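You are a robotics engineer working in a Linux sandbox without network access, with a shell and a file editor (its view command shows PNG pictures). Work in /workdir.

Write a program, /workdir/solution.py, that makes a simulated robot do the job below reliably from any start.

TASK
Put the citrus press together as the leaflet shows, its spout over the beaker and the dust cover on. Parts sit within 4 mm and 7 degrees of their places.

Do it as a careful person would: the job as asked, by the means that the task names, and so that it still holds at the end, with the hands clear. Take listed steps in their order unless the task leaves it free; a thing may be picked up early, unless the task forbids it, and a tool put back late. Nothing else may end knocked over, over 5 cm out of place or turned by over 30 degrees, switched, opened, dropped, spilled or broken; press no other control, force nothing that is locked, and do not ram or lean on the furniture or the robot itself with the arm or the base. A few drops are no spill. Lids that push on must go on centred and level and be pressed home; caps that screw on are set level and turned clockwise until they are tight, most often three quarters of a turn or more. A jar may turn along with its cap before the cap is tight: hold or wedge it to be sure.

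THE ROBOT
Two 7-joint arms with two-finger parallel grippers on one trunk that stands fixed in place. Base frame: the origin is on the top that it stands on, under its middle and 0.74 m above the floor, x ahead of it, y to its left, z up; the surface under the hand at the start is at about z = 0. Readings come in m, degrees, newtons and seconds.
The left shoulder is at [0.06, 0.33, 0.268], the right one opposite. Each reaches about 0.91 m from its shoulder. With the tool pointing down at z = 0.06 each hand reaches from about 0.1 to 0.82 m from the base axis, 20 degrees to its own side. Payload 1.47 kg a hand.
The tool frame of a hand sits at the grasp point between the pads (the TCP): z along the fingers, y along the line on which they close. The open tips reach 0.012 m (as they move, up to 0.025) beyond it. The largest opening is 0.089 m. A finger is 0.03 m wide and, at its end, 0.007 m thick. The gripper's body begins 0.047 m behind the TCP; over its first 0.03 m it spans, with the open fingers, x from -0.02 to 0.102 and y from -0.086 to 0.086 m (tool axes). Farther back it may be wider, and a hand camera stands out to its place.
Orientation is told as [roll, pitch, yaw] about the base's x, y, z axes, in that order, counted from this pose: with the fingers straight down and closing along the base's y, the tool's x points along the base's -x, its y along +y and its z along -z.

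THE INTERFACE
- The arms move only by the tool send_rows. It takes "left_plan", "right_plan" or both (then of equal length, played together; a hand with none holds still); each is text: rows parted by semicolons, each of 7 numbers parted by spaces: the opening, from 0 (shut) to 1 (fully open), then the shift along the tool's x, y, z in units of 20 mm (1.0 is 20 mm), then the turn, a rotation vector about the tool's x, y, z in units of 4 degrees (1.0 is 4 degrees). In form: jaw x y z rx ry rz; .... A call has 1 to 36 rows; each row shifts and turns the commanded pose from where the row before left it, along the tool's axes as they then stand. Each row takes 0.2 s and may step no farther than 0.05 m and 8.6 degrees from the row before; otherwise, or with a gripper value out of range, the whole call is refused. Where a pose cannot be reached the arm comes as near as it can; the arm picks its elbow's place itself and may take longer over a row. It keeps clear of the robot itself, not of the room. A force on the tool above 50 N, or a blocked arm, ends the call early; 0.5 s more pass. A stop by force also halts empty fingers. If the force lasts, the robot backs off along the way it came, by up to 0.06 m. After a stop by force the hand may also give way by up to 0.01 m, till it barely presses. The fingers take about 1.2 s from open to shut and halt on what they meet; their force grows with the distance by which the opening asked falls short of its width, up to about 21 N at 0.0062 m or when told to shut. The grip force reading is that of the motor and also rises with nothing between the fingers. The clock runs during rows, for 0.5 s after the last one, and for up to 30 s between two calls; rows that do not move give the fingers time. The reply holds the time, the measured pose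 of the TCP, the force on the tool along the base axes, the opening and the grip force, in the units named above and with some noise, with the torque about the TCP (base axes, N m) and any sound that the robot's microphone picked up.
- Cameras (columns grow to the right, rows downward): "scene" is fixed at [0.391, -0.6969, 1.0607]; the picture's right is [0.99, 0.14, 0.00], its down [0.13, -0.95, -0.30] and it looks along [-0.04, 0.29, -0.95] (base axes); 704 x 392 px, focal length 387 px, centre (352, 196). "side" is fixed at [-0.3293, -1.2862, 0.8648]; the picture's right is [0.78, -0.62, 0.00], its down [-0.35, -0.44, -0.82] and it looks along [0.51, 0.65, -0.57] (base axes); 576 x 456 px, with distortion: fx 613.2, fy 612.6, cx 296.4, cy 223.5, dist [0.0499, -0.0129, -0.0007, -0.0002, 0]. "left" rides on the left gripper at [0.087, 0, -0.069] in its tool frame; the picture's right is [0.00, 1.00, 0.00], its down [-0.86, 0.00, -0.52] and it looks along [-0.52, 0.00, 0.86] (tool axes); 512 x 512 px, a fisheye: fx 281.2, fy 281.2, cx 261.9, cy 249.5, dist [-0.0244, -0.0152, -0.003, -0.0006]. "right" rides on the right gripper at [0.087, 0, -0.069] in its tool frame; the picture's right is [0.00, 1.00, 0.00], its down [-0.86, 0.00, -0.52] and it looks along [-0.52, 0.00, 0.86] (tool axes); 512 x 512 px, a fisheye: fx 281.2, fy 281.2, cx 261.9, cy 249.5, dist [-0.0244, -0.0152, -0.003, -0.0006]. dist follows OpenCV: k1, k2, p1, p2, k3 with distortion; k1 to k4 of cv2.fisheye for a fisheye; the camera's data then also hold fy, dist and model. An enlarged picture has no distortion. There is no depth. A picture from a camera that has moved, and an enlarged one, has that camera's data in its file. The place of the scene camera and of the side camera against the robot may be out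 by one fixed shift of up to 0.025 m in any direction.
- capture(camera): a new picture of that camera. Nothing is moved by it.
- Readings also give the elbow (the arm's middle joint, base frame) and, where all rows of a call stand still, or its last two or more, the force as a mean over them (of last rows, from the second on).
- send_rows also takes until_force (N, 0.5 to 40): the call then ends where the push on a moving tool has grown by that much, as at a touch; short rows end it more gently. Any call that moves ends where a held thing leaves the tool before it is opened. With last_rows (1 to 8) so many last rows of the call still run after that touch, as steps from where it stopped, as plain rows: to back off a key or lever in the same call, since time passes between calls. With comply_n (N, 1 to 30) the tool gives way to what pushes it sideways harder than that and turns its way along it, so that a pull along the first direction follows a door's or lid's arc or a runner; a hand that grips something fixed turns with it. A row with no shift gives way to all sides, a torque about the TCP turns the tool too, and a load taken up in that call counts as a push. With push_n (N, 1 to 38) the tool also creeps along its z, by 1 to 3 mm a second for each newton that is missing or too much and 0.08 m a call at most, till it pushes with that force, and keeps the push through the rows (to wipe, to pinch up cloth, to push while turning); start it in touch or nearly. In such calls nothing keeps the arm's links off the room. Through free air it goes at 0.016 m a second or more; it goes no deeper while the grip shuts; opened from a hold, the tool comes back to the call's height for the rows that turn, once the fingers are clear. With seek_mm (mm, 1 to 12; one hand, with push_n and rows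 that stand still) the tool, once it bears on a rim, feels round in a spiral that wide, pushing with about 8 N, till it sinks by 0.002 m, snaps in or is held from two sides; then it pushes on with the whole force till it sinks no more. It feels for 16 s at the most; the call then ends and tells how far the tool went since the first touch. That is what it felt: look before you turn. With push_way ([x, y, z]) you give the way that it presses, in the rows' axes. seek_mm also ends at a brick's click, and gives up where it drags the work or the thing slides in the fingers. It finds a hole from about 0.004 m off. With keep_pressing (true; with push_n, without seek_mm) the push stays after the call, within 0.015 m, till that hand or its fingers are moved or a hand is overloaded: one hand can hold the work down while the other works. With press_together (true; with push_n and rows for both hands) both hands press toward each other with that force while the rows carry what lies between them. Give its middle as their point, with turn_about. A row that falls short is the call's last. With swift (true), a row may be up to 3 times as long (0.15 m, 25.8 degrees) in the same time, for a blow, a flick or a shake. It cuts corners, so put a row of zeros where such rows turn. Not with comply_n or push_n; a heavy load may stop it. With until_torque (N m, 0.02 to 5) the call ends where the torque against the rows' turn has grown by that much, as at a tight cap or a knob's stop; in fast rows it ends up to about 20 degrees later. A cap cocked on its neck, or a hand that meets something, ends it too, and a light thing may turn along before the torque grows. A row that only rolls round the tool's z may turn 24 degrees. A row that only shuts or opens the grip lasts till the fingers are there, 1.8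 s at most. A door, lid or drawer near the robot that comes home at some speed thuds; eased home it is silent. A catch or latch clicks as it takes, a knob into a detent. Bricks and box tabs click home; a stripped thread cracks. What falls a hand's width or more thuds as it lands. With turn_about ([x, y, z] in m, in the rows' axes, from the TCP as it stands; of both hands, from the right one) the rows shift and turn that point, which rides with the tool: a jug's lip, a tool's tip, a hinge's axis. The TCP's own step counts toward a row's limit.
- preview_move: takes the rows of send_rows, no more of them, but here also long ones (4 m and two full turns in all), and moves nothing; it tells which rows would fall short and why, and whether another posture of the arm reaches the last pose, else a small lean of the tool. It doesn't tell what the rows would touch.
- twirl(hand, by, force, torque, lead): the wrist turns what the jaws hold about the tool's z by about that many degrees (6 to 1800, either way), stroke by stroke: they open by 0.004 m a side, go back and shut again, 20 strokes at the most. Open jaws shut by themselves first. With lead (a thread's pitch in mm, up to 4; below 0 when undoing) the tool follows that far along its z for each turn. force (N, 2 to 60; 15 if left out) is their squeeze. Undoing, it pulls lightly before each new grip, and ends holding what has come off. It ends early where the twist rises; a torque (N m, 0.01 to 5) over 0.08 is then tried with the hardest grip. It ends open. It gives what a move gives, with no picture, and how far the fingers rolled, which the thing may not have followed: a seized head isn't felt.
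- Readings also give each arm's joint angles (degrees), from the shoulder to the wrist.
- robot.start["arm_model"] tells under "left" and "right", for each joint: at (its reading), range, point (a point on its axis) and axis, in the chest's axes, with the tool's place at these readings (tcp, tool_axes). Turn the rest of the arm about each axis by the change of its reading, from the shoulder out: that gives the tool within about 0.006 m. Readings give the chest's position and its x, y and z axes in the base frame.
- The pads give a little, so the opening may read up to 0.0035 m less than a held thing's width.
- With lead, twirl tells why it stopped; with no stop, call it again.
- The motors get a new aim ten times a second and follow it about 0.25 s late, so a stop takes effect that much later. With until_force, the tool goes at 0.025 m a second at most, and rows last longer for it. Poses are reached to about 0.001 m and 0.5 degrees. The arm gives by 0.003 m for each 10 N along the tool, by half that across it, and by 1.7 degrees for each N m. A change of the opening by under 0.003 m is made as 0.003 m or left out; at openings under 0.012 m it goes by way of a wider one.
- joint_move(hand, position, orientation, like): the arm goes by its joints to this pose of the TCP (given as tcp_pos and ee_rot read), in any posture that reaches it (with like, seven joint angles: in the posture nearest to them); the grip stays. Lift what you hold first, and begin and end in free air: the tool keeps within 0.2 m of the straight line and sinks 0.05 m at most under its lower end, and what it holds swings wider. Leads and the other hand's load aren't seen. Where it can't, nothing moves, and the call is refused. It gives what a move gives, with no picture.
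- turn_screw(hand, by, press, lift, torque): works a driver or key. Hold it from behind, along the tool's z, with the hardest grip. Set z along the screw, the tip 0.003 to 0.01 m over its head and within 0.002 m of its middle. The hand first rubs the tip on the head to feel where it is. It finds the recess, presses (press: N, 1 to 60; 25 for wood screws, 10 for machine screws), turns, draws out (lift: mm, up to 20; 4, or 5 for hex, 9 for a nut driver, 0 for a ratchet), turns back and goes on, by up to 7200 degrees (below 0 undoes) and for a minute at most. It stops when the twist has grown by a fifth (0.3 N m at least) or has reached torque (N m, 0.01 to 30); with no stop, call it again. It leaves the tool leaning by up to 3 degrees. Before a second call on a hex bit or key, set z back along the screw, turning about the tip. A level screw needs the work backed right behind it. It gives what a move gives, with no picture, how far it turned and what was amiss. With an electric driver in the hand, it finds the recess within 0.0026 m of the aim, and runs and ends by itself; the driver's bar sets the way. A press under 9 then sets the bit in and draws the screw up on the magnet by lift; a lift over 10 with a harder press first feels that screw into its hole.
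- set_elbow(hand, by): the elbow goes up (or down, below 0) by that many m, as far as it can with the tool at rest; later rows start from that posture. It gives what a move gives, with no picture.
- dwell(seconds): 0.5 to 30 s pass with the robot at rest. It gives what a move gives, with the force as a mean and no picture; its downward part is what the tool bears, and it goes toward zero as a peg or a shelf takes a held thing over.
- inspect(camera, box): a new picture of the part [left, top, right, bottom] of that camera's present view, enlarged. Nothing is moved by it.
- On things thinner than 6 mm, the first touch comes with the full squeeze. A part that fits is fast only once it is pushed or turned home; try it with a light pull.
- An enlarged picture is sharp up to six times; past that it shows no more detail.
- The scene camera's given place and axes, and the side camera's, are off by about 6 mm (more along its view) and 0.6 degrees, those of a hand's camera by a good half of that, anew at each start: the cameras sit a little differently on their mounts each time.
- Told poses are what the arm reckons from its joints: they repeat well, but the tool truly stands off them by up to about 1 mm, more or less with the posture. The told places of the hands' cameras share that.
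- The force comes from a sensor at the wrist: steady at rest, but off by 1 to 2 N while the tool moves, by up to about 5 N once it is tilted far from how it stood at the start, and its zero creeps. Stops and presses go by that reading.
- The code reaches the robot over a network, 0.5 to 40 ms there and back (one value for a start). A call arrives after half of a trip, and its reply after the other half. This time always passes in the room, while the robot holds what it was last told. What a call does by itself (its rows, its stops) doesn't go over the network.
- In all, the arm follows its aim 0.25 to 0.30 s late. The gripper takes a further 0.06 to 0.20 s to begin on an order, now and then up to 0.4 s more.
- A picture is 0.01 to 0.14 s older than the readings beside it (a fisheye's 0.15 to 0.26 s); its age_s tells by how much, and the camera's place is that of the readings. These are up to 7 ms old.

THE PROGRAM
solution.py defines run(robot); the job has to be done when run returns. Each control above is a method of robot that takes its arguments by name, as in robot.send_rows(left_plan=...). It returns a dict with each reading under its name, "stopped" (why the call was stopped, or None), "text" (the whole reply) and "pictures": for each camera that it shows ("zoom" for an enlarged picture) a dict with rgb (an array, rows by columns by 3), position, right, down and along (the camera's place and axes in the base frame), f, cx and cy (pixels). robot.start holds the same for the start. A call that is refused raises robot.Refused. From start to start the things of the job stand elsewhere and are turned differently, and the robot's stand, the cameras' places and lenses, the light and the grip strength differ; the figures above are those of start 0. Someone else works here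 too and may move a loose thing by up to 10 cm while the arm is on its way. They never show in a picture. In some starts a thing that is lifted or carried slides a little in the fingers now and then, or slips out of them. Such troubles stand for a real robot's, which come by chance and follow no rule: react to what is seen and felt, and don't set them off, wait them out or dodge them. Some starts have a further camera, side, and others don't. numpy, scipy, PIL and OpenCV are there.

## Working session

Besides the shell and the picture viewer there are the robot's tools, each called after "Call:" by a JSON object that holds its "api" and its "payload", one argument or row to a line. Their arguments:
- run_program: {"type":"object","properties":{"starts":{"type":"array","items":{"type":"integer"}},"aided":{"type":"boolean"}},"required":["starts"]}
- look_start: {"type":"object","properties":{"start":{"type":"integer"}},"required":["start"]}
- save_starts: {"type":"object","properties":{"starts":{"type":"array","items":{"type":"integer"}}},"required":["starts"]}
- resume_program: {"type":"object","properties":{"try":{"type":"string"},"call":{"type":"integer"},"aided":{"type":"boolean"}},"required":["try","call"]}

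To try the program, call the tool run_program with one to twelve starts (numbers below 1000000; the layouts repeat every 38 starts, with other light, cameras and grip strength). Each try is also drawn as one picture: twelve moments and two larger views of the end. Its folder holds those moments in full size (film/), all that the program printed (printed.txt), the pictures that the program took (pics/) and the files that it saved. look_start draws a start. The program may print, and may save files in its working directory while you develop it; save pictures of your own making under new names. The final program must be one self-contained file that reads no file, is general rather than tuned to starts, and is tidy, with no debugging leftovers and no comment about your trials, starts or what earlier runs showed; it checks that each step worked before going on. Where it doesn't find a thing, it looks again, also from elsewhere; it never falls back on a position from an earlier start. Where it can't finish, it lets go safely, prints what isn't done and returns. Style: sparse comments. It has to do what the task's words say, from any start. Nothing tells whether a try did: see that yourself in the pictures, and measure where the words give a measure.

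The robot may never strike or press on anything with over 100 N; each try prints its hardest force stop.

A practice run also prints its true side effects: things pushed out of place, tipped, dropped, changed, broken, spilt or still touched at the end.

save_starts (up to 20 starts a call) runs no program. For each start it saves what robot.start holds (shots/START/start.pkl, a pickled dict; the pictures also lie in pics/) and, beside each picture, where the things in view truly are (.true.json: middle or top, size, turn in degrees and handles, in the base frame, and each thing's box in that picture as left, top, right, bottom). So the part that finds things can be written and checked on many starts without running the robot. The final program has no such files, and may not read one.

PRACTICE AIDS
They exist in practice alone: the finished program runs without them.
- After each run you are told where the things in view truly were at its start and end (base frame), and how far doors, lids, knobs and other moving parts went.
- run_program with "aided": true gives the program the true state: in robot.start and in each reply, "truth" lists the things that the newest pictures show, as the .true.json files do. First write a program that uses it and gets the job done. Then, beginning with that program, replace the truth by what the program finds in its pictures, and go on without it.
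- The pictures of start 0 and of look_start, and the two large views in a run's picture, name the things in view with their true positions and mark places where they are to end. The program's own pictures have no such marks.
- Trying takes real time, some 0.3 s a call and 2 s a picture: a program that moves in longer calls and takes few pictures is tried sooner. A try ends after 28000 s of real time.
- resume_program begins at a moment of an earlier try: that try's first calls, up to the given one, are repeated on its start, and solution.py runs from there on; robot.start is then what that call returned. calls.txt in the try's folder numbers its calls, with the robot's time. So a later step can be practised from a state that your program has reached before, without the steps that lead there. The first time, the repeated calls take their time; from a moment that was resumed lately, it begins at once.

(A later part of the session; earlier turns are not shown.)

View /workdir/runs/045_start34/film.png

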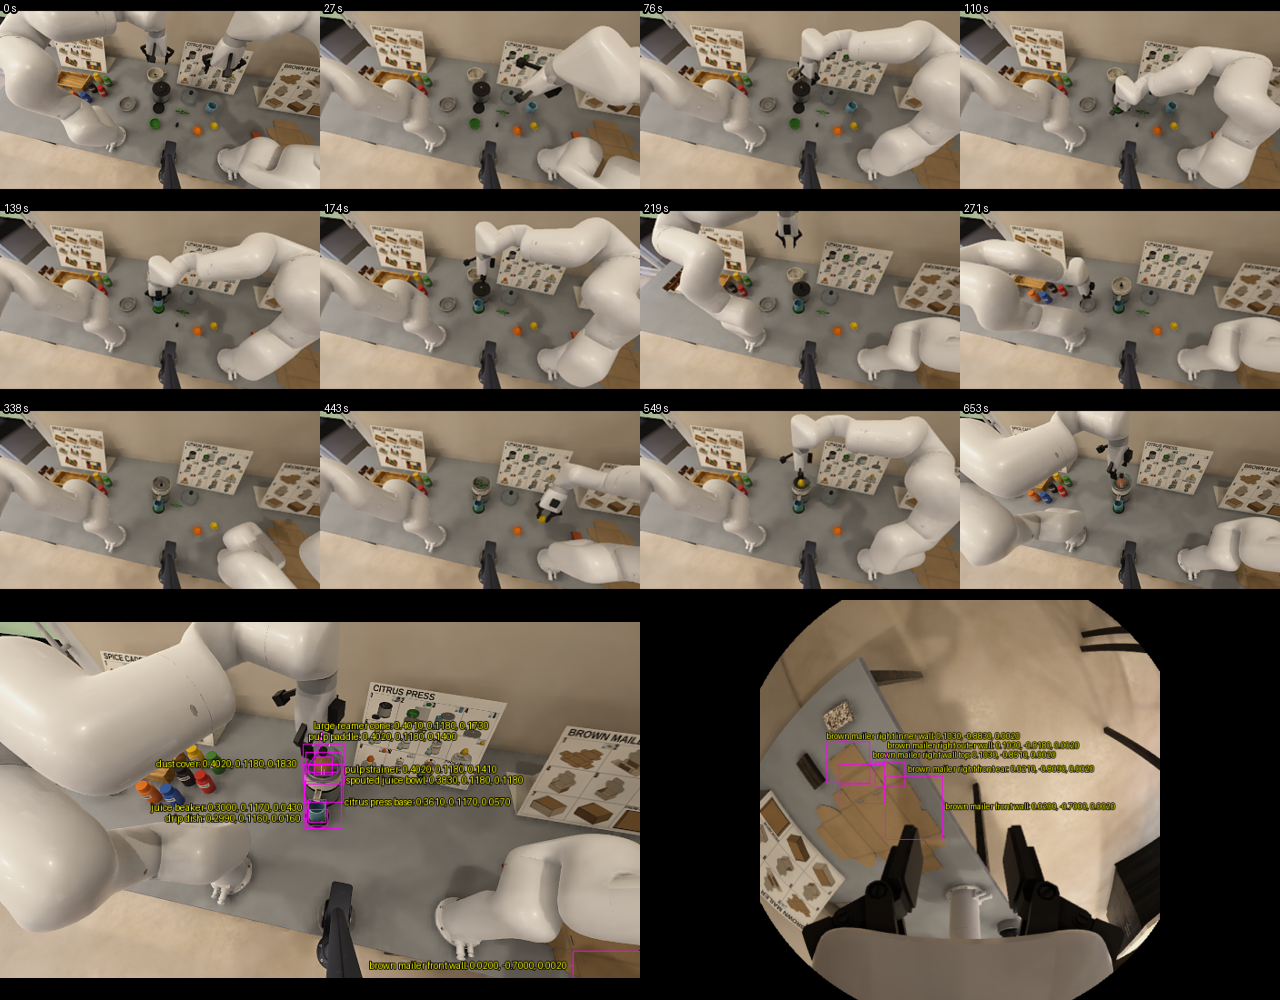

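View /workdir/runs/045_start35/film.png

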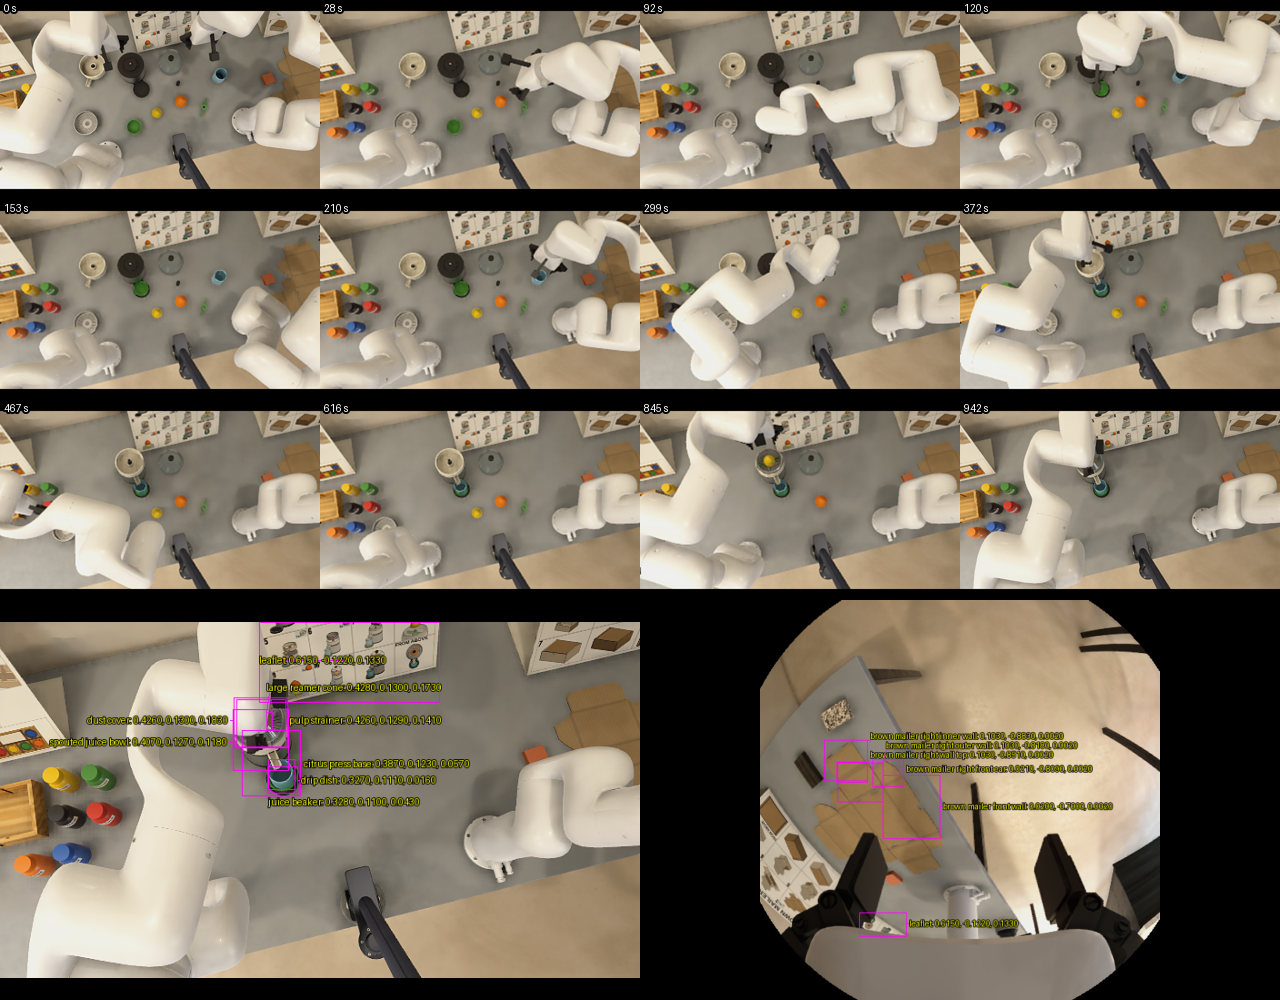

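```bash
cd /workdir && cat runs/045_start35/calls.txt | head -110 | awk '{printf "%s:%s:%s ", $1,$2,substr($4,1,4)} END{print ""}'; head -3 runs/045_start34/calls.txt; grep -v "send_rows$\|inspect$\|capture$\|preview_move$\|joint_move$" runs/045_start34/calls.txt runs/045_start35/calls.txt | head; cat > solution.py <<'E'
def run(robot):
    print(robot.start.get('stopped'))
    print(robot.start.get('text', '')[:900])
E
```

```text
1:0.1:capt 2:0.1:capt 3:1.7:send 4:3.1:send 5:7.4:join 6:8.4:send 7:12.2:join 8:13.2:send 9:13.2:capt 10:15.1:join 11:16.1:send 12:16.1:capt 13:18.0:join 14:18.9:send 15:19.0:capt 16:22.0:join 17:23.8:send 18:27.8:join 19:28.8:send 20:28.9:capt 21:30.9:join 22:31.9:send 23:31.9:capt 24:33.7:join 25:34.7:send 26:34.8:capt 27:64.4:join 28:65.4:send 29:65.4:prev 30:67.8:send 31:67.8:insp 32:68.0:prev 33:70.8:send 34:70.8:insp 35:71.1:prev 36:75.2:send 37:75.3:insp 38:75.5:prev 39:79.7:send 40:79.7:insp 41:79.9:prev 42:82.7:send 43:82.7:insp 44:83.5:prev 45:85.7:send 46:87.2:join 47:88.1:send 48:88.2:prev 49:92.2:send 50:92.2:insp 51:94.3:send 52:94.3:insp 53:95.6:send 54:97.6:send 55:99.0:send 56:99.0:insp 57:100.7:send 58:102.2:send 59:102.3:prev 60:106.3:send 61:106.3:insp 62:108.2:send 63:108.2:insp 64:109.7:send 65:112.1:send 66:113.3:send 67:115.5:send 68:115.5:insp 69:115.7:prev 70:119.7:send 71:122.5:join 72:123.5:send 73:123.5:prev 74:126.9:send 75:127.0:insp 76:128.8:send 77:128.8:insp 78:130.1:send 79:132.9:send 80:134.5:send 81:134.5:insp 82:136.3:send 83:137.9:send 84:139.2:send 85:141.2:send 86:141.3:prev 87:144.9:send 88:146.4:join 89:148.6:send 90:148.7:capt 91:150.5:join 92:151.5:send 93:151.5:capt 94:153.4:join 95:154.3:send 96:154.4:capt 97:156.6:join 98:157.6:send 99:162.1:join 100:163.0:send 101:163.1:capt 102:164.9:join 103:165.9:send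 104:165.9:capt 105:167.8:join 106:168.8:send 107:168.8:capt 108:185.7:join 109:186.7:send 110:190.1:join 
1 0.1 s capture
2 0.1 s capture
3 1.6 s send_rows
```

Call:
{"api": "resume_program", "payload": {
  "try": "045_start34",
  "call": 400
}}

```text
start 34: the program ran to its end; ended at 653 s after 0 calls; force stops 1, the hardest at 50 N; side effects: none; picture: runs/046_start34/film.png
truly, at the start (base frame, m): citrus press base middle [0.361, 0.117, 0.057], turned -89.0 degrees; drip dish middle [0.184, 0.115, 0.01], turned -33.0 degrees; juice beaker middle [0.357, -0.223, 0.033], turned 56.0 degrees; drive spindle middle [0.201, -0.023, 0.027], turned -22.0 degrees; spouted juice bowl middle [0.585, 0.186, 0.023], turned 41.0 degrees; pulp strainer middle [0.28, 0.329, 0.015], turned -157.0 degrees; pulp paddle middle [0.303, -0.045, 0.006], turned 89.0 degrees; small reamer cone middle [0.249, -0.253, 0.019], turned -5.0 degrees; large reamer cone middle [0.194, -0.151, 0.024], turned 47.0 degrees; dust cover middle [0.42, -0.081, 0.043], turned -91.0 degrees; leaflet middle [0.623, -0.189, 0.133], turned -93.0 degrees
truly, at the end (base frame, m): citrus press base middle [0.361, 0.117, 0.057], turned -89.0 degrees; drip dish middle [0.299, 0.116, 0.016], turned 47.0 degrees; juice beaker middle [0.3, 0.117, 0.043], turned 43.0 degrees; drive spindle middle [0.402, 0.118, 0.129], turned 1.0 degrees; spouted juice bowl middle [0.383, 0.118, 0.118], turned -90.0 degrees; pulp strainer middle [0.402, 0.118, 0.141], turned 78.0 degrees; pulp paddle middle [0.402, 0.118, 0.14], turned -89.0 degrees; small reamer cone middle [0.401, 0.118, 0.165], turned 1.0 degrees; large reamer cone middle [0.401, 0.118, 0.173], turned 124.0 degrees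; dust cover middle [0.402, 0.118, 0.183], turned -70.0 degrees; brown mailer right front ear middle [0.021, -0.809, 0.002], turned to -0.0 degrees (shut 90.0, open 0.0); brown mailer front wall middle [0.02, -0.7, 0.002], turned to 0.0 degrees (shut 90.0, open 0.0); brown mailer right wall top middle [0.103, -0.851, 0.002], turned to 0.0 degrees (shut 90.0, open 0.0); brown mailer right outer wall middle [0.103, -0.818, 0.002], turned to -0.0 degrees (shut 90.0, open 0.0); brown mailer right inner wall middle [0.103, -0.883, 0.002], turned to 0.0 degrees (shut 90.0, open 0.0)
truly, parts that move: brown mailer front wall turns from 90 (shut) to 0 (open) degrees: 0 at the start, 0 to 0 on the way, 0 at the end; brown mailer right wall top turns from 90 (shut) to 0 (open) degrees: 0 at the start, 0 to 0 on the way, 0 at the end; brown mailer right outer wall turns from 90 (shut) to 0 (open) degrees: -0 at the start, -0 to -0 on the way, -0 at the end; brown mailer right inner wall turns from 90 (shut) to 0 (open) degrees: 0 at the start, 0 to 0 on the way, 0 at the end; brown mailer left back ear turns from 90 (shut) to 0 (open) degrees: 0 at the start, 0 to 0 on the way, 0 at the end; brown mailer left lid wing turns from 90 (shut) to 0 (open) degrees: 0 at the start, 0 to 0 on the way, 0 at the end; brown mailer left outer wall turns from 90 (shut) to 0 (open) degrees: -0 at the start, -0 to -0 on the way, -0 at the end; brown mailer left wall top turns from 90 (shut) to 0 (open) degrees: 0 at the start, 0 to 0 on the way, 0 at the end
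None
t: 652.7
left_tcp_pos: [0.3317, 0.1174, 0.3302]
left_ee_rot: [0.0, -0.1, -108.2]
left_ft_force: [-0.1, -0.1, 1.0]
left_mean force: [-0.11, -0.06, 0.97]
left_wrist_torque: [0.01, -0.04, 0.0]
left_gripper_width: 0.0887
left_grip_force: 0.1
left_joint angles: [-4.1, -32.0, 31.6, 124.5, 16.3, 83.7, 93.3]
left_elbow: [-0.0549, 0.294, 0.5398]
right_tcp_pos: [-0.1763, -0.8375, 0.3499]
right_ee_rot: [0.1, 0.0, 64.9]
right_ft_force: [-0.2, -0.6, -0.3]
right_mean force: [-0.15, -0.66, -0.33]
right_wrist_torque: [0.08, -0.02, 0.03]
right_gripper_width: 0.0504
right_grip_force: 0.1
right_joint angles: [-111.7, 17.6, -4.2, 74.5, 1.2, 88.0, -0.6]
right_elbow: [0.005, -0.457, 0.531]
left joints allow a turn about the tool's z of: [290.0, -110.0]
chest position: [0.0, -0.0, 0.2679]
chest axes: [[1.0, 0.0, 0.0], [0.0, 1.0, 0.0], [0.0, 0.0, 1.0]]
head pan, tilt: [12.2, 58.7]
stops so far: 1, the hardest a
```

```bash
cd /workdir && cat > solution.py <<'E'
def run(robot):
    s = robot.start
    print('STOPPED', s.get('stopped'))
    print([l for l in s.get('text', '').split('\n') if 'stop' in l or 'heard' in l or 'sound' in l])
    for k in ('left', 'right'):
        print(k, [s.get(k + '_' + n) for n in ('tcp_pos', 'ee_rot', 'ft_force', 'gripper_width', 'joint angles', 'elbow')])
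E
```

```text
(no output)
```

Call:
{"api": "resume_program", "payload": {
  "try": "045_start34",
  "call": 219
}}

```text
start 34: the program ran to its end; ended at 339 s after 0 calls; force stops 0; side effects: none; picture: runs/047_start34/film.png
truly, at the start (base frame, m): citrus press base middle [0.361, 0.117, 0.057], turned -89.0 degrees; drip dish middle [0.184, 0.115, 0.01], turned -33.0 degrees; juice beaker middle [0.357, -0.223, 0.033], turned 56.0 degrees; drive spindle middle [0.201, -0.023, 0.027], turned -22.0 degrees; spouted juice bowl middle [0.585, 0.186, 0.023], turned 41.0 degrees; pulp strainer middle [0.28, 0.329, 0.015], turned -157.0 degrees; pulp paddle middle [0.303, -0.045, 0.006], turned 89.0 degrees; small reamer cone middle [0.249, -0.253, 0.019], turned -5.0 degrees; large reamer cone middle [0.194, -0.151, 0.024], turned 47.0 degrees; dust cover middle [0.42, -0.081, 0.043], turned -91.0 degrees; leaflet middle [0.623, -0.189, 0.133], turned -93.0 degrees
truly, at the end (base frame, m): citrus press base middle [0.361, 0.117, 0.057], turned -89.0 degrees; drip dish middle [0.299, 0.116, 0.016], turned 47.0 degrees; juice beaker middle [0.3, 0.117, 0.043], turned 43.0 degrees; drive spindle middle [0.401, 0.118, 0.13], turned 2.0 degrees; spouted juice bowl middle [0.382, 0.117, 0.118], turned -88.0 degrees; pulp strainer middle [0.401, 0.118, 0.141], turned 71.0 degrees; pulp paddle middle [0.346, 0.002, 0.006], turned 90.0 degrees; small reamer cone middle [0.249, -0.253, 0.019], turned -5.0 degrees; large reamer cone middle [0.194, -0.151, 0.024], turned 47.0 degrees; dust cover middle [0.42, -0.081, 0.043], turned -91.0 degrees; terracotta sample middle [0.23, -0.5, 0.008], turned -85.0 degrees; brown mailer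 left back ear middle [0.186, -0.591, 0.002], turned to 0.0 degrees (shut 90.0, open 0.0); brown mailer left lid wing middle [0.269, -0.601, 0.002], turned to 0.0 degrees (shut 90.0, open 0.0); brown mailer left outer wall middle [0.103, -0.582, 0.002], turned to -0.0 degrees (shut 90.0, open 0.0); brown mailer left wall top middle [0.103, -0.549, 0.002], turned to 0.0 degrees (shut 90.0, open 0.0); brown mailer left inner wall middle [0.103, -0.517, 0.002], turned to 0.0 degrees (shut 90.0, open 0.0)
truly, parts that move: brown mailer front wall turns from 90 (shut) to 0 (open) degrees: 0 at the start, 0 to 0 on the way, 0 at the end; brown mailer right wall top turns from 90 (shut) to 0 (open) degrees: 0 at the start, 0 to 0 on the way, 0 at the end; brown mailer right outer wall turns from 90 (shut) to 0 (open) degrees: -0 at the start, -0 to -0 on the way, -0 at the end; brown mailer right inner wall turns from 90 (shut) to 0 (open) degrees: 0 at the start, 0 to 0 on the way, 0 at the end; brown mailer left back ear turns from 90 (shut) to 0 (open) degrees: 0 at the start, 0 to 0 on the way, 0 at the end; brown mailer left lid wing turns from 90 (shut) to 0 (open) degrees: 0 at the start, 0 to 0 on the way, 0 at the end; brown mailer left outer wall turns from 90 (shut) to 0 (open) degrees: -0 at the start, -0 to -0 on the way, -0 at the end; brown mailer left wall top turns from 90 (shut) to 0 (open) degrees: 0 at the start, 0 to 0 on the way, 0 at the end
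STOPPED None
[]
left [[-0.1766, 0.8376, 0.3501], [-0.2, 0.0, -64.9], [0.2, -0.3, 0.7], 0.0887, [-112.1, 17.7, -3.6, 74.3, 0.9, 88.0, -0.5], [0.0051, 0.458, 0.5308]]
right [[0.2267, -0.5681, 0.3596], [-0.1, 20.0, 125.0], [0.2, 0.1, -0.8], 0.0887, [-53.5, -54.1, -0.9, 143.2, -0.9, 71.0, 0.9], [-0.063, -0.164, 0.482]]
```

Call:
{"api": "resume_program", "payload": {
  "try": "045_start35",
  "call": 83
}}

```text
start 35: the program ran to its end; ended at 138 s after 0 calls; force stops 0; side effects: none; picture: runs/048_start35/film.png
truly, at the start (base frame, m): citrus press base middle [0.387, 0.123, 0.057], turned -79.0 degrees; drip dish middle [0.157, 0.184, 0.01], turned 86.0 degrees; juice beaker middle [0.295, -0.266, 0.033], turned -31.0 degrees; drive spindle middle [0.31, -0.067, 0.027], turned -26.0 degrees; spouted juice bowl middle [0.474, 0.321, 0.023], turned -120.0 degrees; pulp strainer middle [0.226, 0.396, 0.015], turned -14.0 degrees; pulp paddle middle [0.17, -0.158, 0.006], turned -32.0 degrees; small reamer cone middle [0.197, 0.065, 0.019], turned 35.0 degrees; large reamer cone middle [0.224, -0.06, 0.024], turned -175.0 degrees; dust cover middle [0.421, -0.058, 0.043], turned -82.0 degrees; leaflet middle [0.615, -0.122, 0.133], turned -89.0 degrees; oregano pot middle [0.425, 0.53, 0.043], turned -85.0 degrees; paprika pot middle [0.335, 0.53, 0.043], turned -82.0 degrees
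truly, at the end (base frame, m): citrus press base middle [0.387, 0.123, 0.057], turned -79.0 degrees; drip dish middle [0.327, 0.111, 0.016], turned 98.0 degrees; juice beaker middle [0.287, -0.26, 0.033], turned -28.0 degrees; drive spindle middle [0.31, -0.067, 0.027], turned -26.0 degrees; spouted juice bowl middle [0.474, 0.321, 0.023], turned -120.0 degrees; pulp strainer middle [0.226, 0.396, 0.015], turned -14.0 degrees; pulp paddle middle [0.17, -0.158, 0.006], turned -32.0 degrees; small reamer cone middle [0.197, 0.065, 0.019], turned 35.0 degrees; large reamer cone middle [0.224, -0.06, 0.024], turned -175.0 degrees; dust cover middle [0.421, -0.058, 0.043], turned -82.0 degrees; terracotta sample middle [0.23, -0.5, 0.008], turned -85.0 degrees; brown mailer left inner wall middle [0.103, -0.517, 0.002], turned to 0.0 degrees (shut 90.0, open 0.0); leaflet middle [0.615, -0.122, 0.133], turned -89.0 degrees; brown mailer left lid wing middle [0.269, -0.601, 0.002], turned to 0.0 degrees (shut 90.0, open 0.0); brown mailer left wall top middle [0.103, -0.549, 0.002], turned to 0.0 degrees (shut 90.0, open 0.0); brown mailer left back ear middle [0.186, -0.591, 0.002], turned to 0.0 degrees (shut 90.0, open 0.0)
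truly, parts that move: brown mailer left back ear turns from 90 (shut) to 0 (open) degrees: 0 at the start, 0 to 0 on the way, 0 at the end; brown mailer left lid wing turns from 90 (shut) to 0 (open) degrees: 0 at the start, 0 to 0 on the way, 0 at the end; brown mailer left outer wall turns from 90 (shut) to 0 (open) degrees: -0 at the start, -0 to -0 on the way, -0 at the end; brown mailer left wall top turns from 90 (shut) to 0 (open) degrees: 0 at the start, 0 to 0 on the way, 0 at the end; brown mailer left inner wall turns from 90 (shut) to 0 (open) degrees: 0 at the start, 0 to 0 on the way, 0 at the end
STOPPED None
[]
left [[-0.1764, 0.8372, 0.3499], [-0.1, 0.2, -65.0], [-0.1, 0.2, 0.0], 0.0888, [-112.0, 17.4, -3.7, 74.7, 1.0, 87.7, -0.6], [0.0051, 0.4562, 0.5319]]
right [[0.2961, -0.2673, 0.1129], [-0.1, -0.2, -165.2], [-0.3, -0.2, -0.2], 0.0, [14.0, -37.5, 0.9, 169.6, 0.9, 48.1, -0.7], [-0.0728, -0.3619, 0.532]]
```

Call:
{"api": "resume_program", "payload": {
  "try": "045_start35",
  "call": 82
}}

```text
start 35: the program ran to its end; ended at 136 s after 0 calls; force stops 0; side effects: none; picture: runs/049_start35/film.png
truly, at the start (base frame, m): citrus press base middle [0.387, 0.123, 0.057], turned -79.0 degrees; drip dish middle [0.157, 0.184, 0.01], turned 86.0 degrees; juice beaker middle [0.295, -0.266, 0.033], turned -31.0 degrees; drive spindle middle [0.31, -0.067, 0.027], turned -26.0 degrees; spouted juice bowl middle [0.474, 0.321, 0.023], turned -120.0 degrees; pulp strainer middle [0.226, 0.396, 0.015], turned -14.0 degrees; pulp paddle middle [0.17, -0.158, 0.006], turned -32.0 degrees; small reamer cone middle [0.197, 0.065, 0.019], turned 35.0 degrees; large reamer cone middle [0.224, -0.06, 0.024], turned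 -175.0 degrees; dust cover middle [0.421, -0.058, 0.043], turned -82.0 degrees; leaflet middle [0.615, -0.122, 0.133], turned -89.0 degrees; oregano pot middle [0.425, 0.53, 0.043], turned -85.0 degrees; paprika pot middle [0.335, 0.53, 0.043], turned -82.0 degrees
truly, at the end (base frame, m): citrus press base middle [0.387, 0.123, 0.057], turned -79.0 degrees; drip dish middle [0.327, 0.111, 0.016], turned 98.0 degrees; juice beaker middle [0.288, -0.26, 0.034], turned -29.0 degrees; drive spindle middle [0.31, -0.067, 0.027], turned -26.0 degrees; spouted juice bowl middle [0.474, 0.321, 0.023], turned -120.0 degrees; pulp strainer middle [0.226, 0.396, 0.015], turned -14.0 degrees; pulp paddle middle [0.17, -0.158, 0.006], turned -32.0 degrees; small reamer cone middle [0.197, 0.065, 0.019], turned 35.0 degrees; large reamer cone middle [0.224, -0.06, 0.024], turned -175.0 degrees; dust cover middle [0.421, -0.058, 0.043], turned -82.0 degrees; terracotta sample middle [0.23, -0.5, 0.008], turned -85.0 degrees; brown mailer left inner wall middle [0.103, -0.517, 0.002], turned to 0.0 degrees (shut 90.0, open 0.0); leaflet middle [0.615, -0.122, 0.133], turned -89.0 degrees; brown mailer left lid wing middle [0.269, -0.601, 0.002], turned to 0.0 degrees (shut 90.0, open 0.0); brown mailer left wall top middle [0.103, -0.549, 0.002], turned to 0.0 degrees (shut 90.0, open 0.0); brown mailer left back ear middle [0.186, -0.591, 0.002], turned to 0.0 degrees (shut 90.0, open 0.0)
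truly, parts that move: brown mailer left back ear turns from 90 (shut) to 0 (open) degrees: 0 at the start, 0 to 0 on the way, 0 at the end; brown mailer left lid wing turns from 90 (shut) to 0 (open) degrees: 0 at the start, 0 to 0 on the way, 0 at the end; brown mailer left outer wall turns from 90 (shut) to 0 (open) degrees: -0 at the start, -0 to -0 on the way, -0 at the end; brown mailer left wall top turns from 90 (shut) to 0 (open) degrees: 0 at the start, 0 to 0 on the way, 0 at the end; brown mailer left inner wall turns from 90 (shut) to 0 (open) degrees: 0 at the start, 0 to 0 on the way, 0 at the end
STOPPED stopped in row 5 (right hand): the held thing left the tool; the commanded pose is now the measured one
['stopped in row 5 (right hand): the held thing left the tool; the commanded pose is now the measured one']
left [[-0.1764, 0.8372, 0.3499], [-0.1, 0.2, -65.0], [0.0, 0.3, 0.2], 0.0888, [-112.0, 17.4, -3.7, 74.7, 1.0, 87.7, -0.6], [0.0051, 0.4562, 0.5319]]
right [[0.2957, -0.2669, 0.0925], [-0.1, -0.3, -165.2], [-0.2, -0.3, 0.0], 0.0412, [14.1, -33.7, 1.0, 171.4, 1.0, 42.6, -0.6], [-0.0558, -0.3579, 0.541]]
```

Call:
{"api": "resume_program", "payload": {
  "try": "045_start34",
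  "call": 324
}}

```text
start 34: the program ran to its end; ended at 524 s after 0 calls; force stops 0; side effects: cp lemon is still touched; picture: runs/050_start34/film.png
truly, at the start (base frame, m): citrus press base middle [0.361, 0.117, 0.057], turned -89.0 degrees; drip dish middle [0.184, 0.115, 0.01], turned -33.0 degrees; juice beaker middle [0.357, -0.223, 0.033], turned 56.0 degrees; drive spindle middle [0.201, -0.023, 0.027], turned -22.0 degrees; spouted juice bowl middle [0.585, 0.186, 0.023], turned 41.0 degrees; pulp strainer middle [0.28, 0.329, 0.015], turned -157.0 degrees; pulp paddle middle [0.303, -0.045, 0.006], turned 89.0 degrees; small reamer cone middle [0.249, -0.253, 0.019], turned -5.0 degrees; large reamer cone middle [0.194, -0.151, 0.024], turned 47.0 degrees; dust cover middle [0.42, -0.081, 0.043], turned -91.0 degrees; leaflet middle [0.623, -0.189, 0.133], turned -93.0 degrees
truly, at the end (base frame, m): citrus press base middle [0.361, 0.117, 0.057], turned -89.0 degrees; drip dish middle [0.299, 0.116, 0.016], turned 47.0 degrees; juice beaker middle [0.3, 0.117, 0.043], turned 43.0 degrees; drive spindle middle [0.401, 0.119, 0.13], turned 1.0 degrees; spouted juice bowl middle [0.382, 0.117, 0.118], turned -88.0 degrees; pulp strainer middle [0.401, 0.118, 0.141], turned 71.0 degrees; pulp paddle middle [0.401, 0.119, 0.14], turned -91.0 degrees; small reamer cone middle [0.401, 0.12, 0.165], turned -3.0 degrees; large reamer cone middle [0.194, -0.151, 0.024], turned 47.0 degrees; dust cover middle [0.42, -0.081, 0.043], turned -91.0 degrees; leaflet middle [0.623, -0.189, 0.133], turned -93.0 degrees; oregano pot middle [0.425, 0.53, 0.043], turned -85.0 degrees; paprika pot middle [0.335, 0.53, 0.043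], turned -82.0 degrees
truly, parts that move: brown mailer left back ear turns from 90 (shut) to 0 (open) degrees: 0 at the start, 0 to 0 on the way, 0 at the end; brown mailer left lid wing turns from 90 (shut) to 0 (open) degrees: 0 at the start, 0 to 0 on the way, 0 at the end; brown mailer left outer wall turns from 90 (shut) to 0 (open) degrees: -0 at the start, -0 to -0 on the way, -0 at the end; brown mailer left wall top turns from 90 (shut) to 0 (open) degrees: 0 at the start, 0 to 0 on the way, 0 at the end; brown mailer left inner wall turns from 90 (shut) to 0 (open) degrees: 0 at the start, 0 to 0 on the way, 0 at the end
STOPPED stopped in row 11 (right hand): the force on the tool changed by as much as was asked; the commanded pose now lies on the row's line, as far along as the tool got
["stopped in row 11 (right hand): the force on the tool changed by as much as was asked; the commanded pose now lies on the row's line, as far along as the tool got"]
left [[-0.1766, 0.8377, 0.3501], [-0.2, 0.0, -64.9], [-0.4, -0.2, 1.0], 0.0887, [-111.9, 17.7, -3.8, 74.3, 1.0, 88.0, -0.6], [0.0049, 0.4581, 0.5309]]
right [[0.4012, 0.12, 0.1743], [-0.2, -0.3, -85.2], [-0.4, -0.7, 0.3], 0.0396, [24.9, 24.3, 33.0, 98.2, -14.8, 62.3, -32.2], [0.194, -0.2359, 0.5171]]
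```

Call:
{"api": "resume_program", "payload": {
  "try": "045_start34",
  "call": 356
}}

```text
start 34: the program ran to its end; ended at 594 s after 0 calls; force stops 0; side effects: cp orange is still touched; picture: runs/051_start34/film.png
truly, at the start (base frame, m): citrus press base middle [0.361, 0.117, 0.057], turned -89.0 degrees; drip dish middle [0.184, 0.115, 0.01], turned -33.0 degrees; juice beaker middle [0.357, -0.223, 0.033], turned 56.0 degrees; drive spindle middle [0.201, -0.023, 0.027], turned -22.0 degrees; spouted juice bowl middle [0.585, 0.186, 0.023], turned 41.0 degrees; pulp strainer middle [0.28, 0.329, 0.015], turned -157.0 degrees; pulp paddle middle [0.303, -0.045, 0.006], turned 89.0 degrees; small reamer cone middle [0.249, -0.253, 0.019], turned -5.0 degrees; large reamer cone middle [0.194, -0.151, 0.024], turned 47.0 degrees; dust cover middle [0.42, -0.081, 0.043], turned -91.0 degrees; leaflet middle [0.623, -0.189, 0.133], turned -93.0 degrees
truly, at the end (base frame, m): citrus press base middle [0.361, 0.117, 0.057], turned -89.0 degrees; drip dish middle [0.299, 0.116, 0.016], turned 47.0 degrees; juice beaker middle [0.3, 0.117, 0.043], turned 43.0 degrees; spouted juice bowl middle [0.382, 0.117, 0.118], turned -88.0 degrees; pulp strainer middle [0.401, 0.118, 0.141], turned 71.0 degrees; pulp paddle middle [0.401, 0.118, 0.14], turned -90.0 degrees; small reamer cone middle [0.401, 0.118, 0.165], turned 0.0 degrees; large reamer cone middle [0.4, 0.117, 0.173], turned 124.0 degrees; dust cover middle [0.42, -0.081, 0.043], turned -91.0 degrees; leaflet middle [0.623, -0.189, 0.133], turned -93.0 degrees; brown mailer right front ear middle [0.021, -0.809, 0.002], turned to -0.0 degrees (shut 90.0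, open 0.0); brown mailer front wall middle [0.02, -0.7, 0.002], turned to 0.0 degrees (shut 90.0, open 0.0); oregano pot middle [0.425, 0.53, 0.043], turned -85.0 degrees; paprika pot middle [0.335, 0.53, 0.043], turned -82.0 degrees; brown mailer right wall top middle [0.103, -0.851, 0.002], turned to 0.0 degrees (shut 90.0, open 0.0); brown mailer right outer wall middle [0.103, -0.818, 0.002], turned to -0.0 degrees (shut 90.0, open 0.0)
truly, parts that move: brown mailer front wall turns from 90 (shut) to 0 (open) degrees: 0 at the start, 0 to 0 on the way, 0 at the end; brown mailer right wall top turns from 90 (shut) to 0 (open) degrees: 0 at the start, 0 to 0 on the way, 0 at the end; brown mailer right outer wall turns from 90 (shut) to 0 (open) degrees: -0 at the start, -0 to -0 on the way, -0 at the end; brown mailer right inner wall turns from 90 (shut) to 0 (open) degrees: 0 at the start, 0 to 0 on the way, 0 at the end; brown mailer left inner wall turns from 90 (shut) to 0 (open) degrees: 0 at the start, 0 to 0 on the way, 0 at the end; brown mailer left wall top turns from 90 (shut) to 0 (open) degrees: 0 at the start, 0 to 0 on the way, 0 at the end; brown mailer left back ear turns from 90 (shut) to 0 (open) degrees: 0 at the start, 0 to 0 on the way, 0 at the end; brown mailer left outer wall turns from 90 (shut) to 0 (open) degrees: -0 at the start, -0 to -0 on the way, -0 at the end
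STOPPED stopped in row 26 (left hand): the force on the tool changed by as much as was asked; the commanded pose now lies on the row's line, as far along as the tool got
["stopped in row 26 (left hand): the force on the tool changed by as much as was asked; the commanded pose now lies on the row's line, as far along as the tool got"]
left [[0.4009, 0.1174, 0.1732], [-0.2, -0.1, 151.8], [-0.3, -0.2, 1.5], 0.0569, [45.5, -9.1, -13.1, 136.1, -2.8, 52.9, 6.0], [0.0709, 0.3361, 0.5649]]
right [[-0.1766, -0.8372, 0.3498], [0.1, 0.0, 65.2], [-0.3, -0.5, 0.0], 0.0504, [-112.3, 17.6, -3.5, 74.4, 1.0, 88.0, -0.8], [0.005, -0.4569, 0.5311]]
```

Call:
{"api": "resume_program", "payload": {
  "try": "045_start34",
  "call": 381
}}

```text
start 34: the program ran to its end; ended at 629 s after 0 calls; force stops 0; side effects: cp cover is still touched; picture: runs/052_start34/film.png
truly, at the start (base frame, m): citrus press base middle [0.361, 0.117, 0.057], turned -89.0 degrees; drip dish middle [0.184, 0.115, 0.01], turned -33.0 degrees; juice beaker middle [0.357, -0.223, 0.033], turned 56.0 degrees; drive spindle middle [0.201, -0.023, 0.027], turned -22.0 degrees; spouted juice bowl middle [0.585, 0.186, 0.023], turned 41.0 degrees; pulp strainer middle [0.28, 0.329, 0.015], turned -157.0 degrees; pulp paddle middle [0.303, -0.045, 0.006], turned 89.0 degrees; small reamer cone middle [0.249, -0.253, 0.019], turned -5.0 degrees; large reamer cone middle [0.194, -0.151, 0.024], turned 47.0 degrees; dust cover middle [0.42, -0.081, 0.043], turned -91.0 degrees; leaflet middle [0.623, -0.189, 0.133], turned -93.0 degrees
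truly, at the end (base frame, m): citrus press base middle [0.361, 0.117, 0.057], turned -89.0 degrees; drip dish middle [0.299, 0.116, 0.016], turned 47.0 degrees; juice beaker middle [0.3, 0.117, 0.043], turned 43.0 degrees; spouted juice bowl middle [0.382, 0.117, 0.118], turned -88.0 degrees; pulp strainer middle [0.401, 0.118, 0.141], turned 71.0 degrees; pulp paddle middle [0.401, 0.118, 0.14], turned -90.0 degrees; small reamer cone middle [0.401, 0.118, 0.165], turned 0.0 degrees; large reamer cone middle [0.401, 0.118, 0.173], turned 124.0 degrees; dust cover middle [0.401, 0.118, 0.183], turned -75.0 degrees; brown mailer right front ear middle [0.021, -0.809, 0.002], turned to -0.0 degrees (shut 90.0, open 0.0); leaflet middle [0.623, -0.189, 0.133], turned -93.0 degrees; brown mailer front wall middle [0.02, -0.7, 0.002], turned to 0.0 degrees (shut 90.0, open 0.0); brown mailer right wall top middle [0.103, -0.851, 0.002], turned to 0.0 degrees (shut 90.0, open 0.0); brown mailer right outer wall middle [0.103, -0.818, 0.002], turned to -0.0 degrees (shut 90.0, open 0.0); brown mailer right inner wall middle [0.103, -0.883, 0.002], turned to 0.0 degrees (shut 90.0, open 0.0)
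truly, parts that move: brown mailer right front ear turns from 90 (shut) to 0 (open) degrees: -0 at the start, -0 to -0 on the way, -0 at the end; brown mailer front wall turns from 90 (shut) to 0 (open) degrees: 0 at the start, 0 to 0 on the way, 0 at the end; brown mailer right wall top turns from 90 (shut) to 0 (open) degrees: 0 at the start, 0 to 0 on the way, 0 at the end; brown mailer right outer wall turns from 90 (shut) to 0 (open) degrees: -0 at the start, -0 to -0 on the way, -0 at the end; brown mailer right inner wall turns from 90 (shut) to 0 (open) degrees: 0 at the start, 0 to 0 on the way, 0 at the end
STOPPED stopped in row 20 (left hand): the force on the tool changed by as much as was asked; the commanded pose now lies on the row's line, as far along as the tool got
["stopped in row 20 (left hand): the force on the tool changed by as much as was asked; the commanded pose now lies on the row's line, as far along as the tool got"]
left [[0.4016, 0.118, 0.2339], [-0.1, 0.3, 150.8], [-0.4, 0.0, 1.3], 0.0256, [39.9, -13.3, -7.5, 130.0, -2.1, 63.0, 4.4], [0.0509, 0.3461, 0.5649]]
right [[-0.1766, -0.8372, 0.3498], [0.1, 0.0, 65.2], [-0.1, -0.5, -0.3], 0.0504, [-112.2, 17.6, -3.6, 74.4, 1.0, 88.0, -0.8], [0.005, -0.4569, 0.5311]]
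```

Call:
{"api": "resume_program", "payload": {
  "try": "045_start34",
  "call": 383
}}

```text
start 34: the program ran to its end; ended at 632 s after 0 calls; force stops 0; side effects: none; picture: runs/053_start34/film.png
truly, at the start (base frame, m): citrus press base middle [0.361, 0.117, 0.057], turned -89.0 degrees; drip dish middle [0.184, 0.115, 0.01], turned -33.0 degrees; juice beaker middle [0.357, -0.223, 0.033], turned 56.0 degrees; drive spindle middle [0.201, -0.023, 0.027], turned -22.0 degrees; spouted juice bowl middle [0.585, 0.186, 0.023], turned 41.0 degrees; pulp strainer middle [0.28, 0.329, 0.015], turned -157.0 degrees; pulp paddle middle [0.303, -0.045, 0.006], turned 89.0 degrees; small reamer cone middle [0.249, -0.253, 0.019], turned -5.0 degrees; large reamer cone middle [0.194, -0.151, 0.024], turned 47.0 degrees; dust cover middle [0.42, -0.081, 0.043], turned -91.0 degrees; leaflet middle [0.623, -0.189, 0.133], turned -93.0 degrees
truly, at the end (base frame, m): citrus press base middle [0.361, 0.117, 0.057], turned -89.0 degrees; drip dish middle [0.299, 0.116, 0.016], turned 47.0 degrees; juice beaker middle [0.3, 0.117, 0.043], turned 43.0 degrees; spouted juice bowl middle [0.382, 0.117, 0.118], turned -88.0 degrees; pulp strainer middle [0.402, 0.117, 0.141], turned 80.0 degrees; pulp paddle middle [0.401, 0.118, 0.14], turned -89.0 degrees; large reamer cone middle [0.401, 0.118, 0.173], turned 124.0 degrees; dust cover middle [0.402, 0.116, 0.183], turned -39.0 degrees; brown mailer right front ear middle [0.021, -0.809, 0.002], turned to -0.0 degrees (shut 90.0, open 0.0); brown mailer front wall middle [0.02, -0.7, 0.002], turned to 0.0 degrees (shut 90.0, open 0.0); leaflet middle [0.623, -0.189, 0.133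], turned -93.0 degrees; brown mailer right wall top middle [0.103, -0.851, 0.002], turned to 0.0 degrees (shut 90.0, open 0.0); brown mailer right outer wall middle [0.103, -0.818, 0.002], turned to -0.0 degrees (shut 90.0, open 0.0); brown mailer right inner wall middle [0.103, -0.883, 0.002], turned to 0.0 degrees (shut 90.0, open 0.0)
truly, parts that move: brown mailer right front ear turns from 90 (shut) to 0 (open) degrees: -0 at the start, -0 to -0 on the way, -0 at the end; brown mailer front wall turns from 90 (shut) to 0 (open) degrees: 0 at the start, 0 to 0 on the way, 0 at the end; brown mailer right wall top turns from 90 (shut) to 0 (open) degrees: 0 at the start, 0 to 0 on the way, 0 at the end; brown mailer right outer wall turns from 90 (shut) to 0 (open) degrees: -0 at the start, -0 to -0 on the way, -0 at the end; brown mailer right inner wall turns from 90 (shut) to 0 (open) degrees: 0 at the start, 0 to 0 on the way, 0 at the end
STOPPED None
[]
left [[0.4004, 0.119, 0.3041], [-0.1, 0.3, 150.9], [-0.1, -0.7, 1.0], 0.0367, [39.5, -15.6, -6.7, 120.5, -2.0, 74.8, 4.4], [0.0421, 0.353, 0.5638]]
right [[-0.1766, -0.8374, 0.3502], [0.1, 0.0, 65.2], [-0.1, -0.4, -0.1], 0.0504, [-112.2, 17.6, -3.6, 74.4, 1.0, 88.0, -0.8], [0.005, -0.457, 0.531]]
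```

Call:
{"api": "resume_program", "payload": {
  "try": "045_start34",
  "call": 387
}}

```text
start 34: the program ran to its end; ended at 637 s after 0 calls; force stops 0; side effects: none; picture: runs/054_start34/film.png
truly, at the start (base frame, m): citrus press base middle [0.361, 0.117, 0.057], turned -89.0 degrees; drip dish middle [0.184, 0.115, 0.01], turned -33.0 degrees; juice beaker middle [0.357, -0.223, 0.033], turned 56.0 degrees; drive spindle middle [0.201, -0.023, 0.027], turned -22.0 degrees; spouted juice bowl middle [0.585, 0.186, 0.023], turned 41.0 degrees; pulp strainer middle [0.28, 0.329, 0.015], turned -157.0 degrees; pulp paddle middle [0.303, -0.045, 0.006], turned 89.0 degrees; small reamer cone middle [0.249, -0.253, 0.019], turned -5.0 degrees; large reamer cone middle [0.194, -0.151, 0.024], turned 47.0 degrees; dust cover middle [0.42, -0.081, 0.043], turned -91.0 degrees; leaflet middle [0.623, -0.189, 0.133], turned -93.0 degrees
truly, at the end (base frame, m): citrus press base middle [0.361, 0.117, 0.057], turned -89.0 degrees; drip dish middle [0.299, 0.116, 0.016], turned 47.0 degrees; juice beaker middle [0.3, 0.117, 0.043], turned 43.0 degrees; spouted juice bowl middle [0.382, 0.117, 0.118], turned -88.0 degrees; pulp strainer middle [0.402, 0.117, 0.141], turned 80.0 degrees; pulp paddle middle [0.401, 0.118, 0.14], turned -89.0 degrees; large reamer cone middle [0.401, 0.118, 0.173], turned 124.0 degrees; dust cover middle [0.402, 0.116, 0.183], turned -39.0 degrees; brown mailer right front ear middle [0.021, -0.809, 0.002], turned to -0.0 degrees (shut 90.0, open 0.0); brown mailer front wall middle [0.02, -0.7, 0.002], turned to 0.0 degrees (shut 90.0, open 0.0); brown mailer right wall top middle [0.103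, -0.851, 0.002], turned to 0.0 degrees (shut 90.0, open 0.0); brown mailer right outer wall middle [0.103, -0.818, 0.002], turned to -0.0 degrees (shut 90.0, open 0.0); brown mailer right inner wall middle [0.103, -0.883, 0.002], turned to 0.0 degrees (shut 90.0, open 0.0)
truly, parts that move: brown mailer right front ear turns from 90 (shut) to 0 (open) degrees: -0 at the start, -0 to -0 on the way, -0 at the end; brown mailer front wall turns from 90 (shut) to 0 (open) degrees: 0 at the start, 0 to 0 on the way, 0 at the end; brown mailer right wall top turns from 90 (shut) to 0 (open) degrees: 0 at the start, 0 to 0 on the way, 0 at the end; brown mailer right outer wall turns from 90 (shut) to 0 (open) degrees: -0 at the start, -0 to -0 on the way, -0 at the end; brown mailer right inner wall turns from 90 (shut) to 0 (open) degrees: 0 at the start, 0 to 0 on the way, 0 at the end
STOPPED None
[]
left [[0.3309, 0.1168, 0.3296], [-0.2, 0.2, 31.9], [-0.4, -0.4, 1.4], 0.0887, [38.1, -26.2, 0.0, 125.3, 0.2, 80.8, -110.0], [-0.0051, 0.3811, 0.5539]]
right [[-0.1766, -0.8372, 0.3498], [0.1, 0.0, 65.2], [-0.2, -0.4, -0.2], 0.0504, [-112.2, 17.6, -3.6, 74.4, 1.0, 88.0, -0.8], [0.005, -0.4569, 0.5311]]
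```

Call:
{"api": "resume_program", "payload": {
  "try": "045_start34",
  "call": 396
}}

```text
start 34: the program ran to its end; ended at 651 s after 0 calls; force stops 0; side effects: none; picture: runs/055_start34/film.png
truly, at the start (base frame, m): citrus press base middle [0.361, 0.117, 0.057], turned -89.0 degrees; drip dish middle [0.184, 0.115, 0.01], turned -33.0 degrees; juice beaker middle [0.357, -0.223, 0.033], turned 56.0 degrees; drive spindle middle [0.201, -0.023, 0.027], turned -22.0 degrees; spouted juice bowl middle [0.585, 0.186, 0.023], turned 41.0 degrees; pulp strainer middle [0.28, 0.329, 0.015], turned -157.0 degrees; pulp paddle middle [0.303, -0.045, 0.006], turned 89.0 degrees; small reamer cone middle [0.249, -0.253, 0.019], turned -5.0 degrees; large reamer cone middle [0.194, -0.151, 0.024], turned 47.0 degrees; dust cover middle [0.42, -0.081, 0.043], turned -91.0 degrees; leaflet middle [0.623, -0.189, 0.133], turned -93.0 degrees
truly, at the end (base frame, m): citrus press base middle [0.361, 0.117, 0.057], turned -89.0 degrees; drip dish middle [0.299, 0.116, 0.016], turned 47.0 degrees; juice beaker middle [0.3, 0.117, 0.043], turned 43.0 degrees; spouted juice bowl middle [0.382, 0.117, 0.118], turned -88.0 degrees; pulp strainer middle [0.402, 0.117, 0.141], turned 80.0 degrees; pulp paddle middle [0.401, 0.118, 0.14], turned -89.0 degrees; large reamer cone middle [0.401, 0.118, 0.173], turned 124.0 degrees; dust cover middle [0.402, 0.116, 0.183], turned -39.0 degrees; brown mailer right front ear middle [0.021, -0.809, 0.002], turned to -0.0 degrees (shut 90.0, open 0.0); brown mailer front wall middle [0.02, -0.7, 0.002], turned to 0.0 degrees (shut 90.0, open 0.0); brown mailer right wall top middle [0.103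, -0.851, 0.002], turned to 0.0 degrees (shut 90.0, open 0.0); brown mailer right outer wall middle [0.103, -0.818, 0.002], turned to -0.0 degrees (shut 90.0, open 0.0); brown mailer right inner wall middle [0.103, -0.883, 0.002], turned to 0.0 degrees (shut 90.0, open 0.0)
truly, parts that move: brown mailer right front ear turns from 90 (shut) to 0 (open) degrees: -0 at the start, -0 to -0 on the way, -0 at the end; brown mailer front wall turns from 90 (shut) to 0 (open) degrees: 0 at the start, 0 to 0 on the way, 0 at the end; brown mailer right wall top turns from 90 (shut) to 0 (open) degrees: 0 at the start, 0 to 0 on the way, 0 at the end; brown mailer right outer wall turns from 90 (shut) to 0 (open) degrees: -0 at the start, -0 to -0 on the way, -0 at the end; brown mailer right inner wall turns from 90 (shut) to 0 (open) degrees: 0 at the start, 0 to 0 on the way, 0 at the end
STOPPED None
[]
left [[0.3317, 0.1172, 0.2602], [0.1, 0.0, -108.4], [0.0, -0.5, 0.8], 0.0887, [-3.1, -31.8, 34.2, 135.6, 18.1, 72.3, 92.9], [-0.0559, 0.294, 0.5398]]
right [[-0.1766, -0.8374, 0.3502], [0.1, 0.0, 65.2], [-0.1, -0.5, -0.4], 0.0504, [-112.2, 17.6, -3.6, 74.4, 1.0, 88.0, -0.8], [0.005, -0.457, 0.531]]
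```

```bash
cd /workdir; wc -l runs/0{45,46,50,51,55}_start34/calls.txt; paste <(sed -n 320,358p runs/045_start34/calls.txt) <(sed -n 320,358p runs/046_start34/calls.txt) <(sed -n 320,358p runs/051_start34/calls.txt) | expand -t 28; ls runs/051_start34 runs/051_start34/film
```

```text
  400 runs/045_start34/calls.txt
  400 runs/046_start34/calls.txt
  324 runs/050_start34/calls.txt
  356 runs/051_start34/calls.txt
  396 runs/055_start34/calls.txt
 1876 total
320 517.2 s send_rows       320 517.2 s send_rows       320 517.2 s send_rows
321 518.5 s send_rows       321 518.5 s send_rows       321 518.5 s send_rows
322 520.1 s send_rows       322 520.1 s send_rows       322 520.1 s send_rows
323 521.4 s send_rows       323 521.4 s send_rows       323 521.4 s send_rows
324 524.1 s send_rows       324 524.1 s send_rows       324 524.2 s send_rows
325 525.6 s send_rows       325 525.6 s send_rows       325 525.7 s send_rows
326 530.1 s send_rows       326 530.1 s send_rows       326 530.5 s send_rows
327 537.6 s send_rows       327 537.6 s send_rows       327 538.2 s send_rows
328 542.9 s send_rows       328 542.9 s send_rows       328 543.5 s send_rows
329 545.2 s send_rows       329 545.2 s send_rows       329 545.8 s send_rows
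330 546.5 s send_rows       330 546.5 s send_rows       330 547.1 s send_rows
331 548.7 s send_rows       331 548.7 s send_rows       331 549.3 s send_rows
332 548.7 s inspect         332 548.7 s inspect         332 549.3 s inspect
333 548.9 s preview_move    333 548.9 s preview_move    333 549.5 s preview_move
334 551.6 s send_rows       334 551.6 s send_rows       334 552.2 s send_rows
335 555.8 s joint_move      335 555.8 s joint_move      335 557.1 s joint_move
336 556.7 s send_rows       336 556.7 s send_rows       336 558.8 s send_rows
337 561.0 s joint_move      337 561.0 s joint_move      337 563.2 s joint_move
338 562.3 s send_rows       338 562.3 s send_rows       338 564.5 s send_rows
339 562.3 s preview_move    339 562.3 s preview_move    339 564.5 s preview_move
340 566.3 s send_rows       340 566.3 s send_rows       340 568.5 s send_rows
341 566.3 s inspect         341 566.3 s inspect         341 568.5 s inspect
342 567.9 s send_rows       342 567.9 s send_rows       342 570.1 s send_rows
343 567.9 s inspect         343 567.9 s inspect         343 570.1 s inspect
344 569.1 s send_rows       344 569.1 s send_rows       344 571.3 s send_rows
345 573.2 s send_rows       345 573.2 s send_rows       345 575.4 s send_rows
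346 574.7 s send_rows       346 574.7 s send_rows       346 576.9 s send_rows
347 574.7 s inspect         347 574.7 s inspect         347 576.9 s inspect
348 576.3 s send_rows       348 576.3 s send_rows       348 578.5 s send_rows
349 577.9 s send_rows       349 577.9 s send_rows       349 580.0 s send_rows
350 577.9 s preview_move    350 577.9 s preview_move    350 580.1 s preview_move
351 582.4 s send_rows       351 582.4 s send_rows       351 584.6 s send_rows
352 582.4 s inspect         352 582.4 s inspect         352 584.6 s inspect
353 585.0 s send_rows       353 585.0 s send_rows       353 587.2 s send_rows
354 585.0 s inspect         354 585.0 s inspect         354 587.2 s inspect
355 586.4 s send_rows       355 586.4 s send_rows       355 588.6 s send_rows
356 592.1 s send_rows       356 592.1 s send_rows       356 594.3 s send_rows
357 593.2 s send_rows       357 593.2 s send_rows       
358 595.3 s send_rows       358 595.3 s send_rows       
runs/051_start34:
calls.txt
film
film.png
printed.txt
solution.py

runs/051_start34/film:
00_521s.png
01_521s.png
02_549s.png
03_549s.png
04_549s.png
05_549s.png
06_579s.png
07_579s.png
08_579s.png
09_579s.png
10_594s.png
11_594s.png
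```

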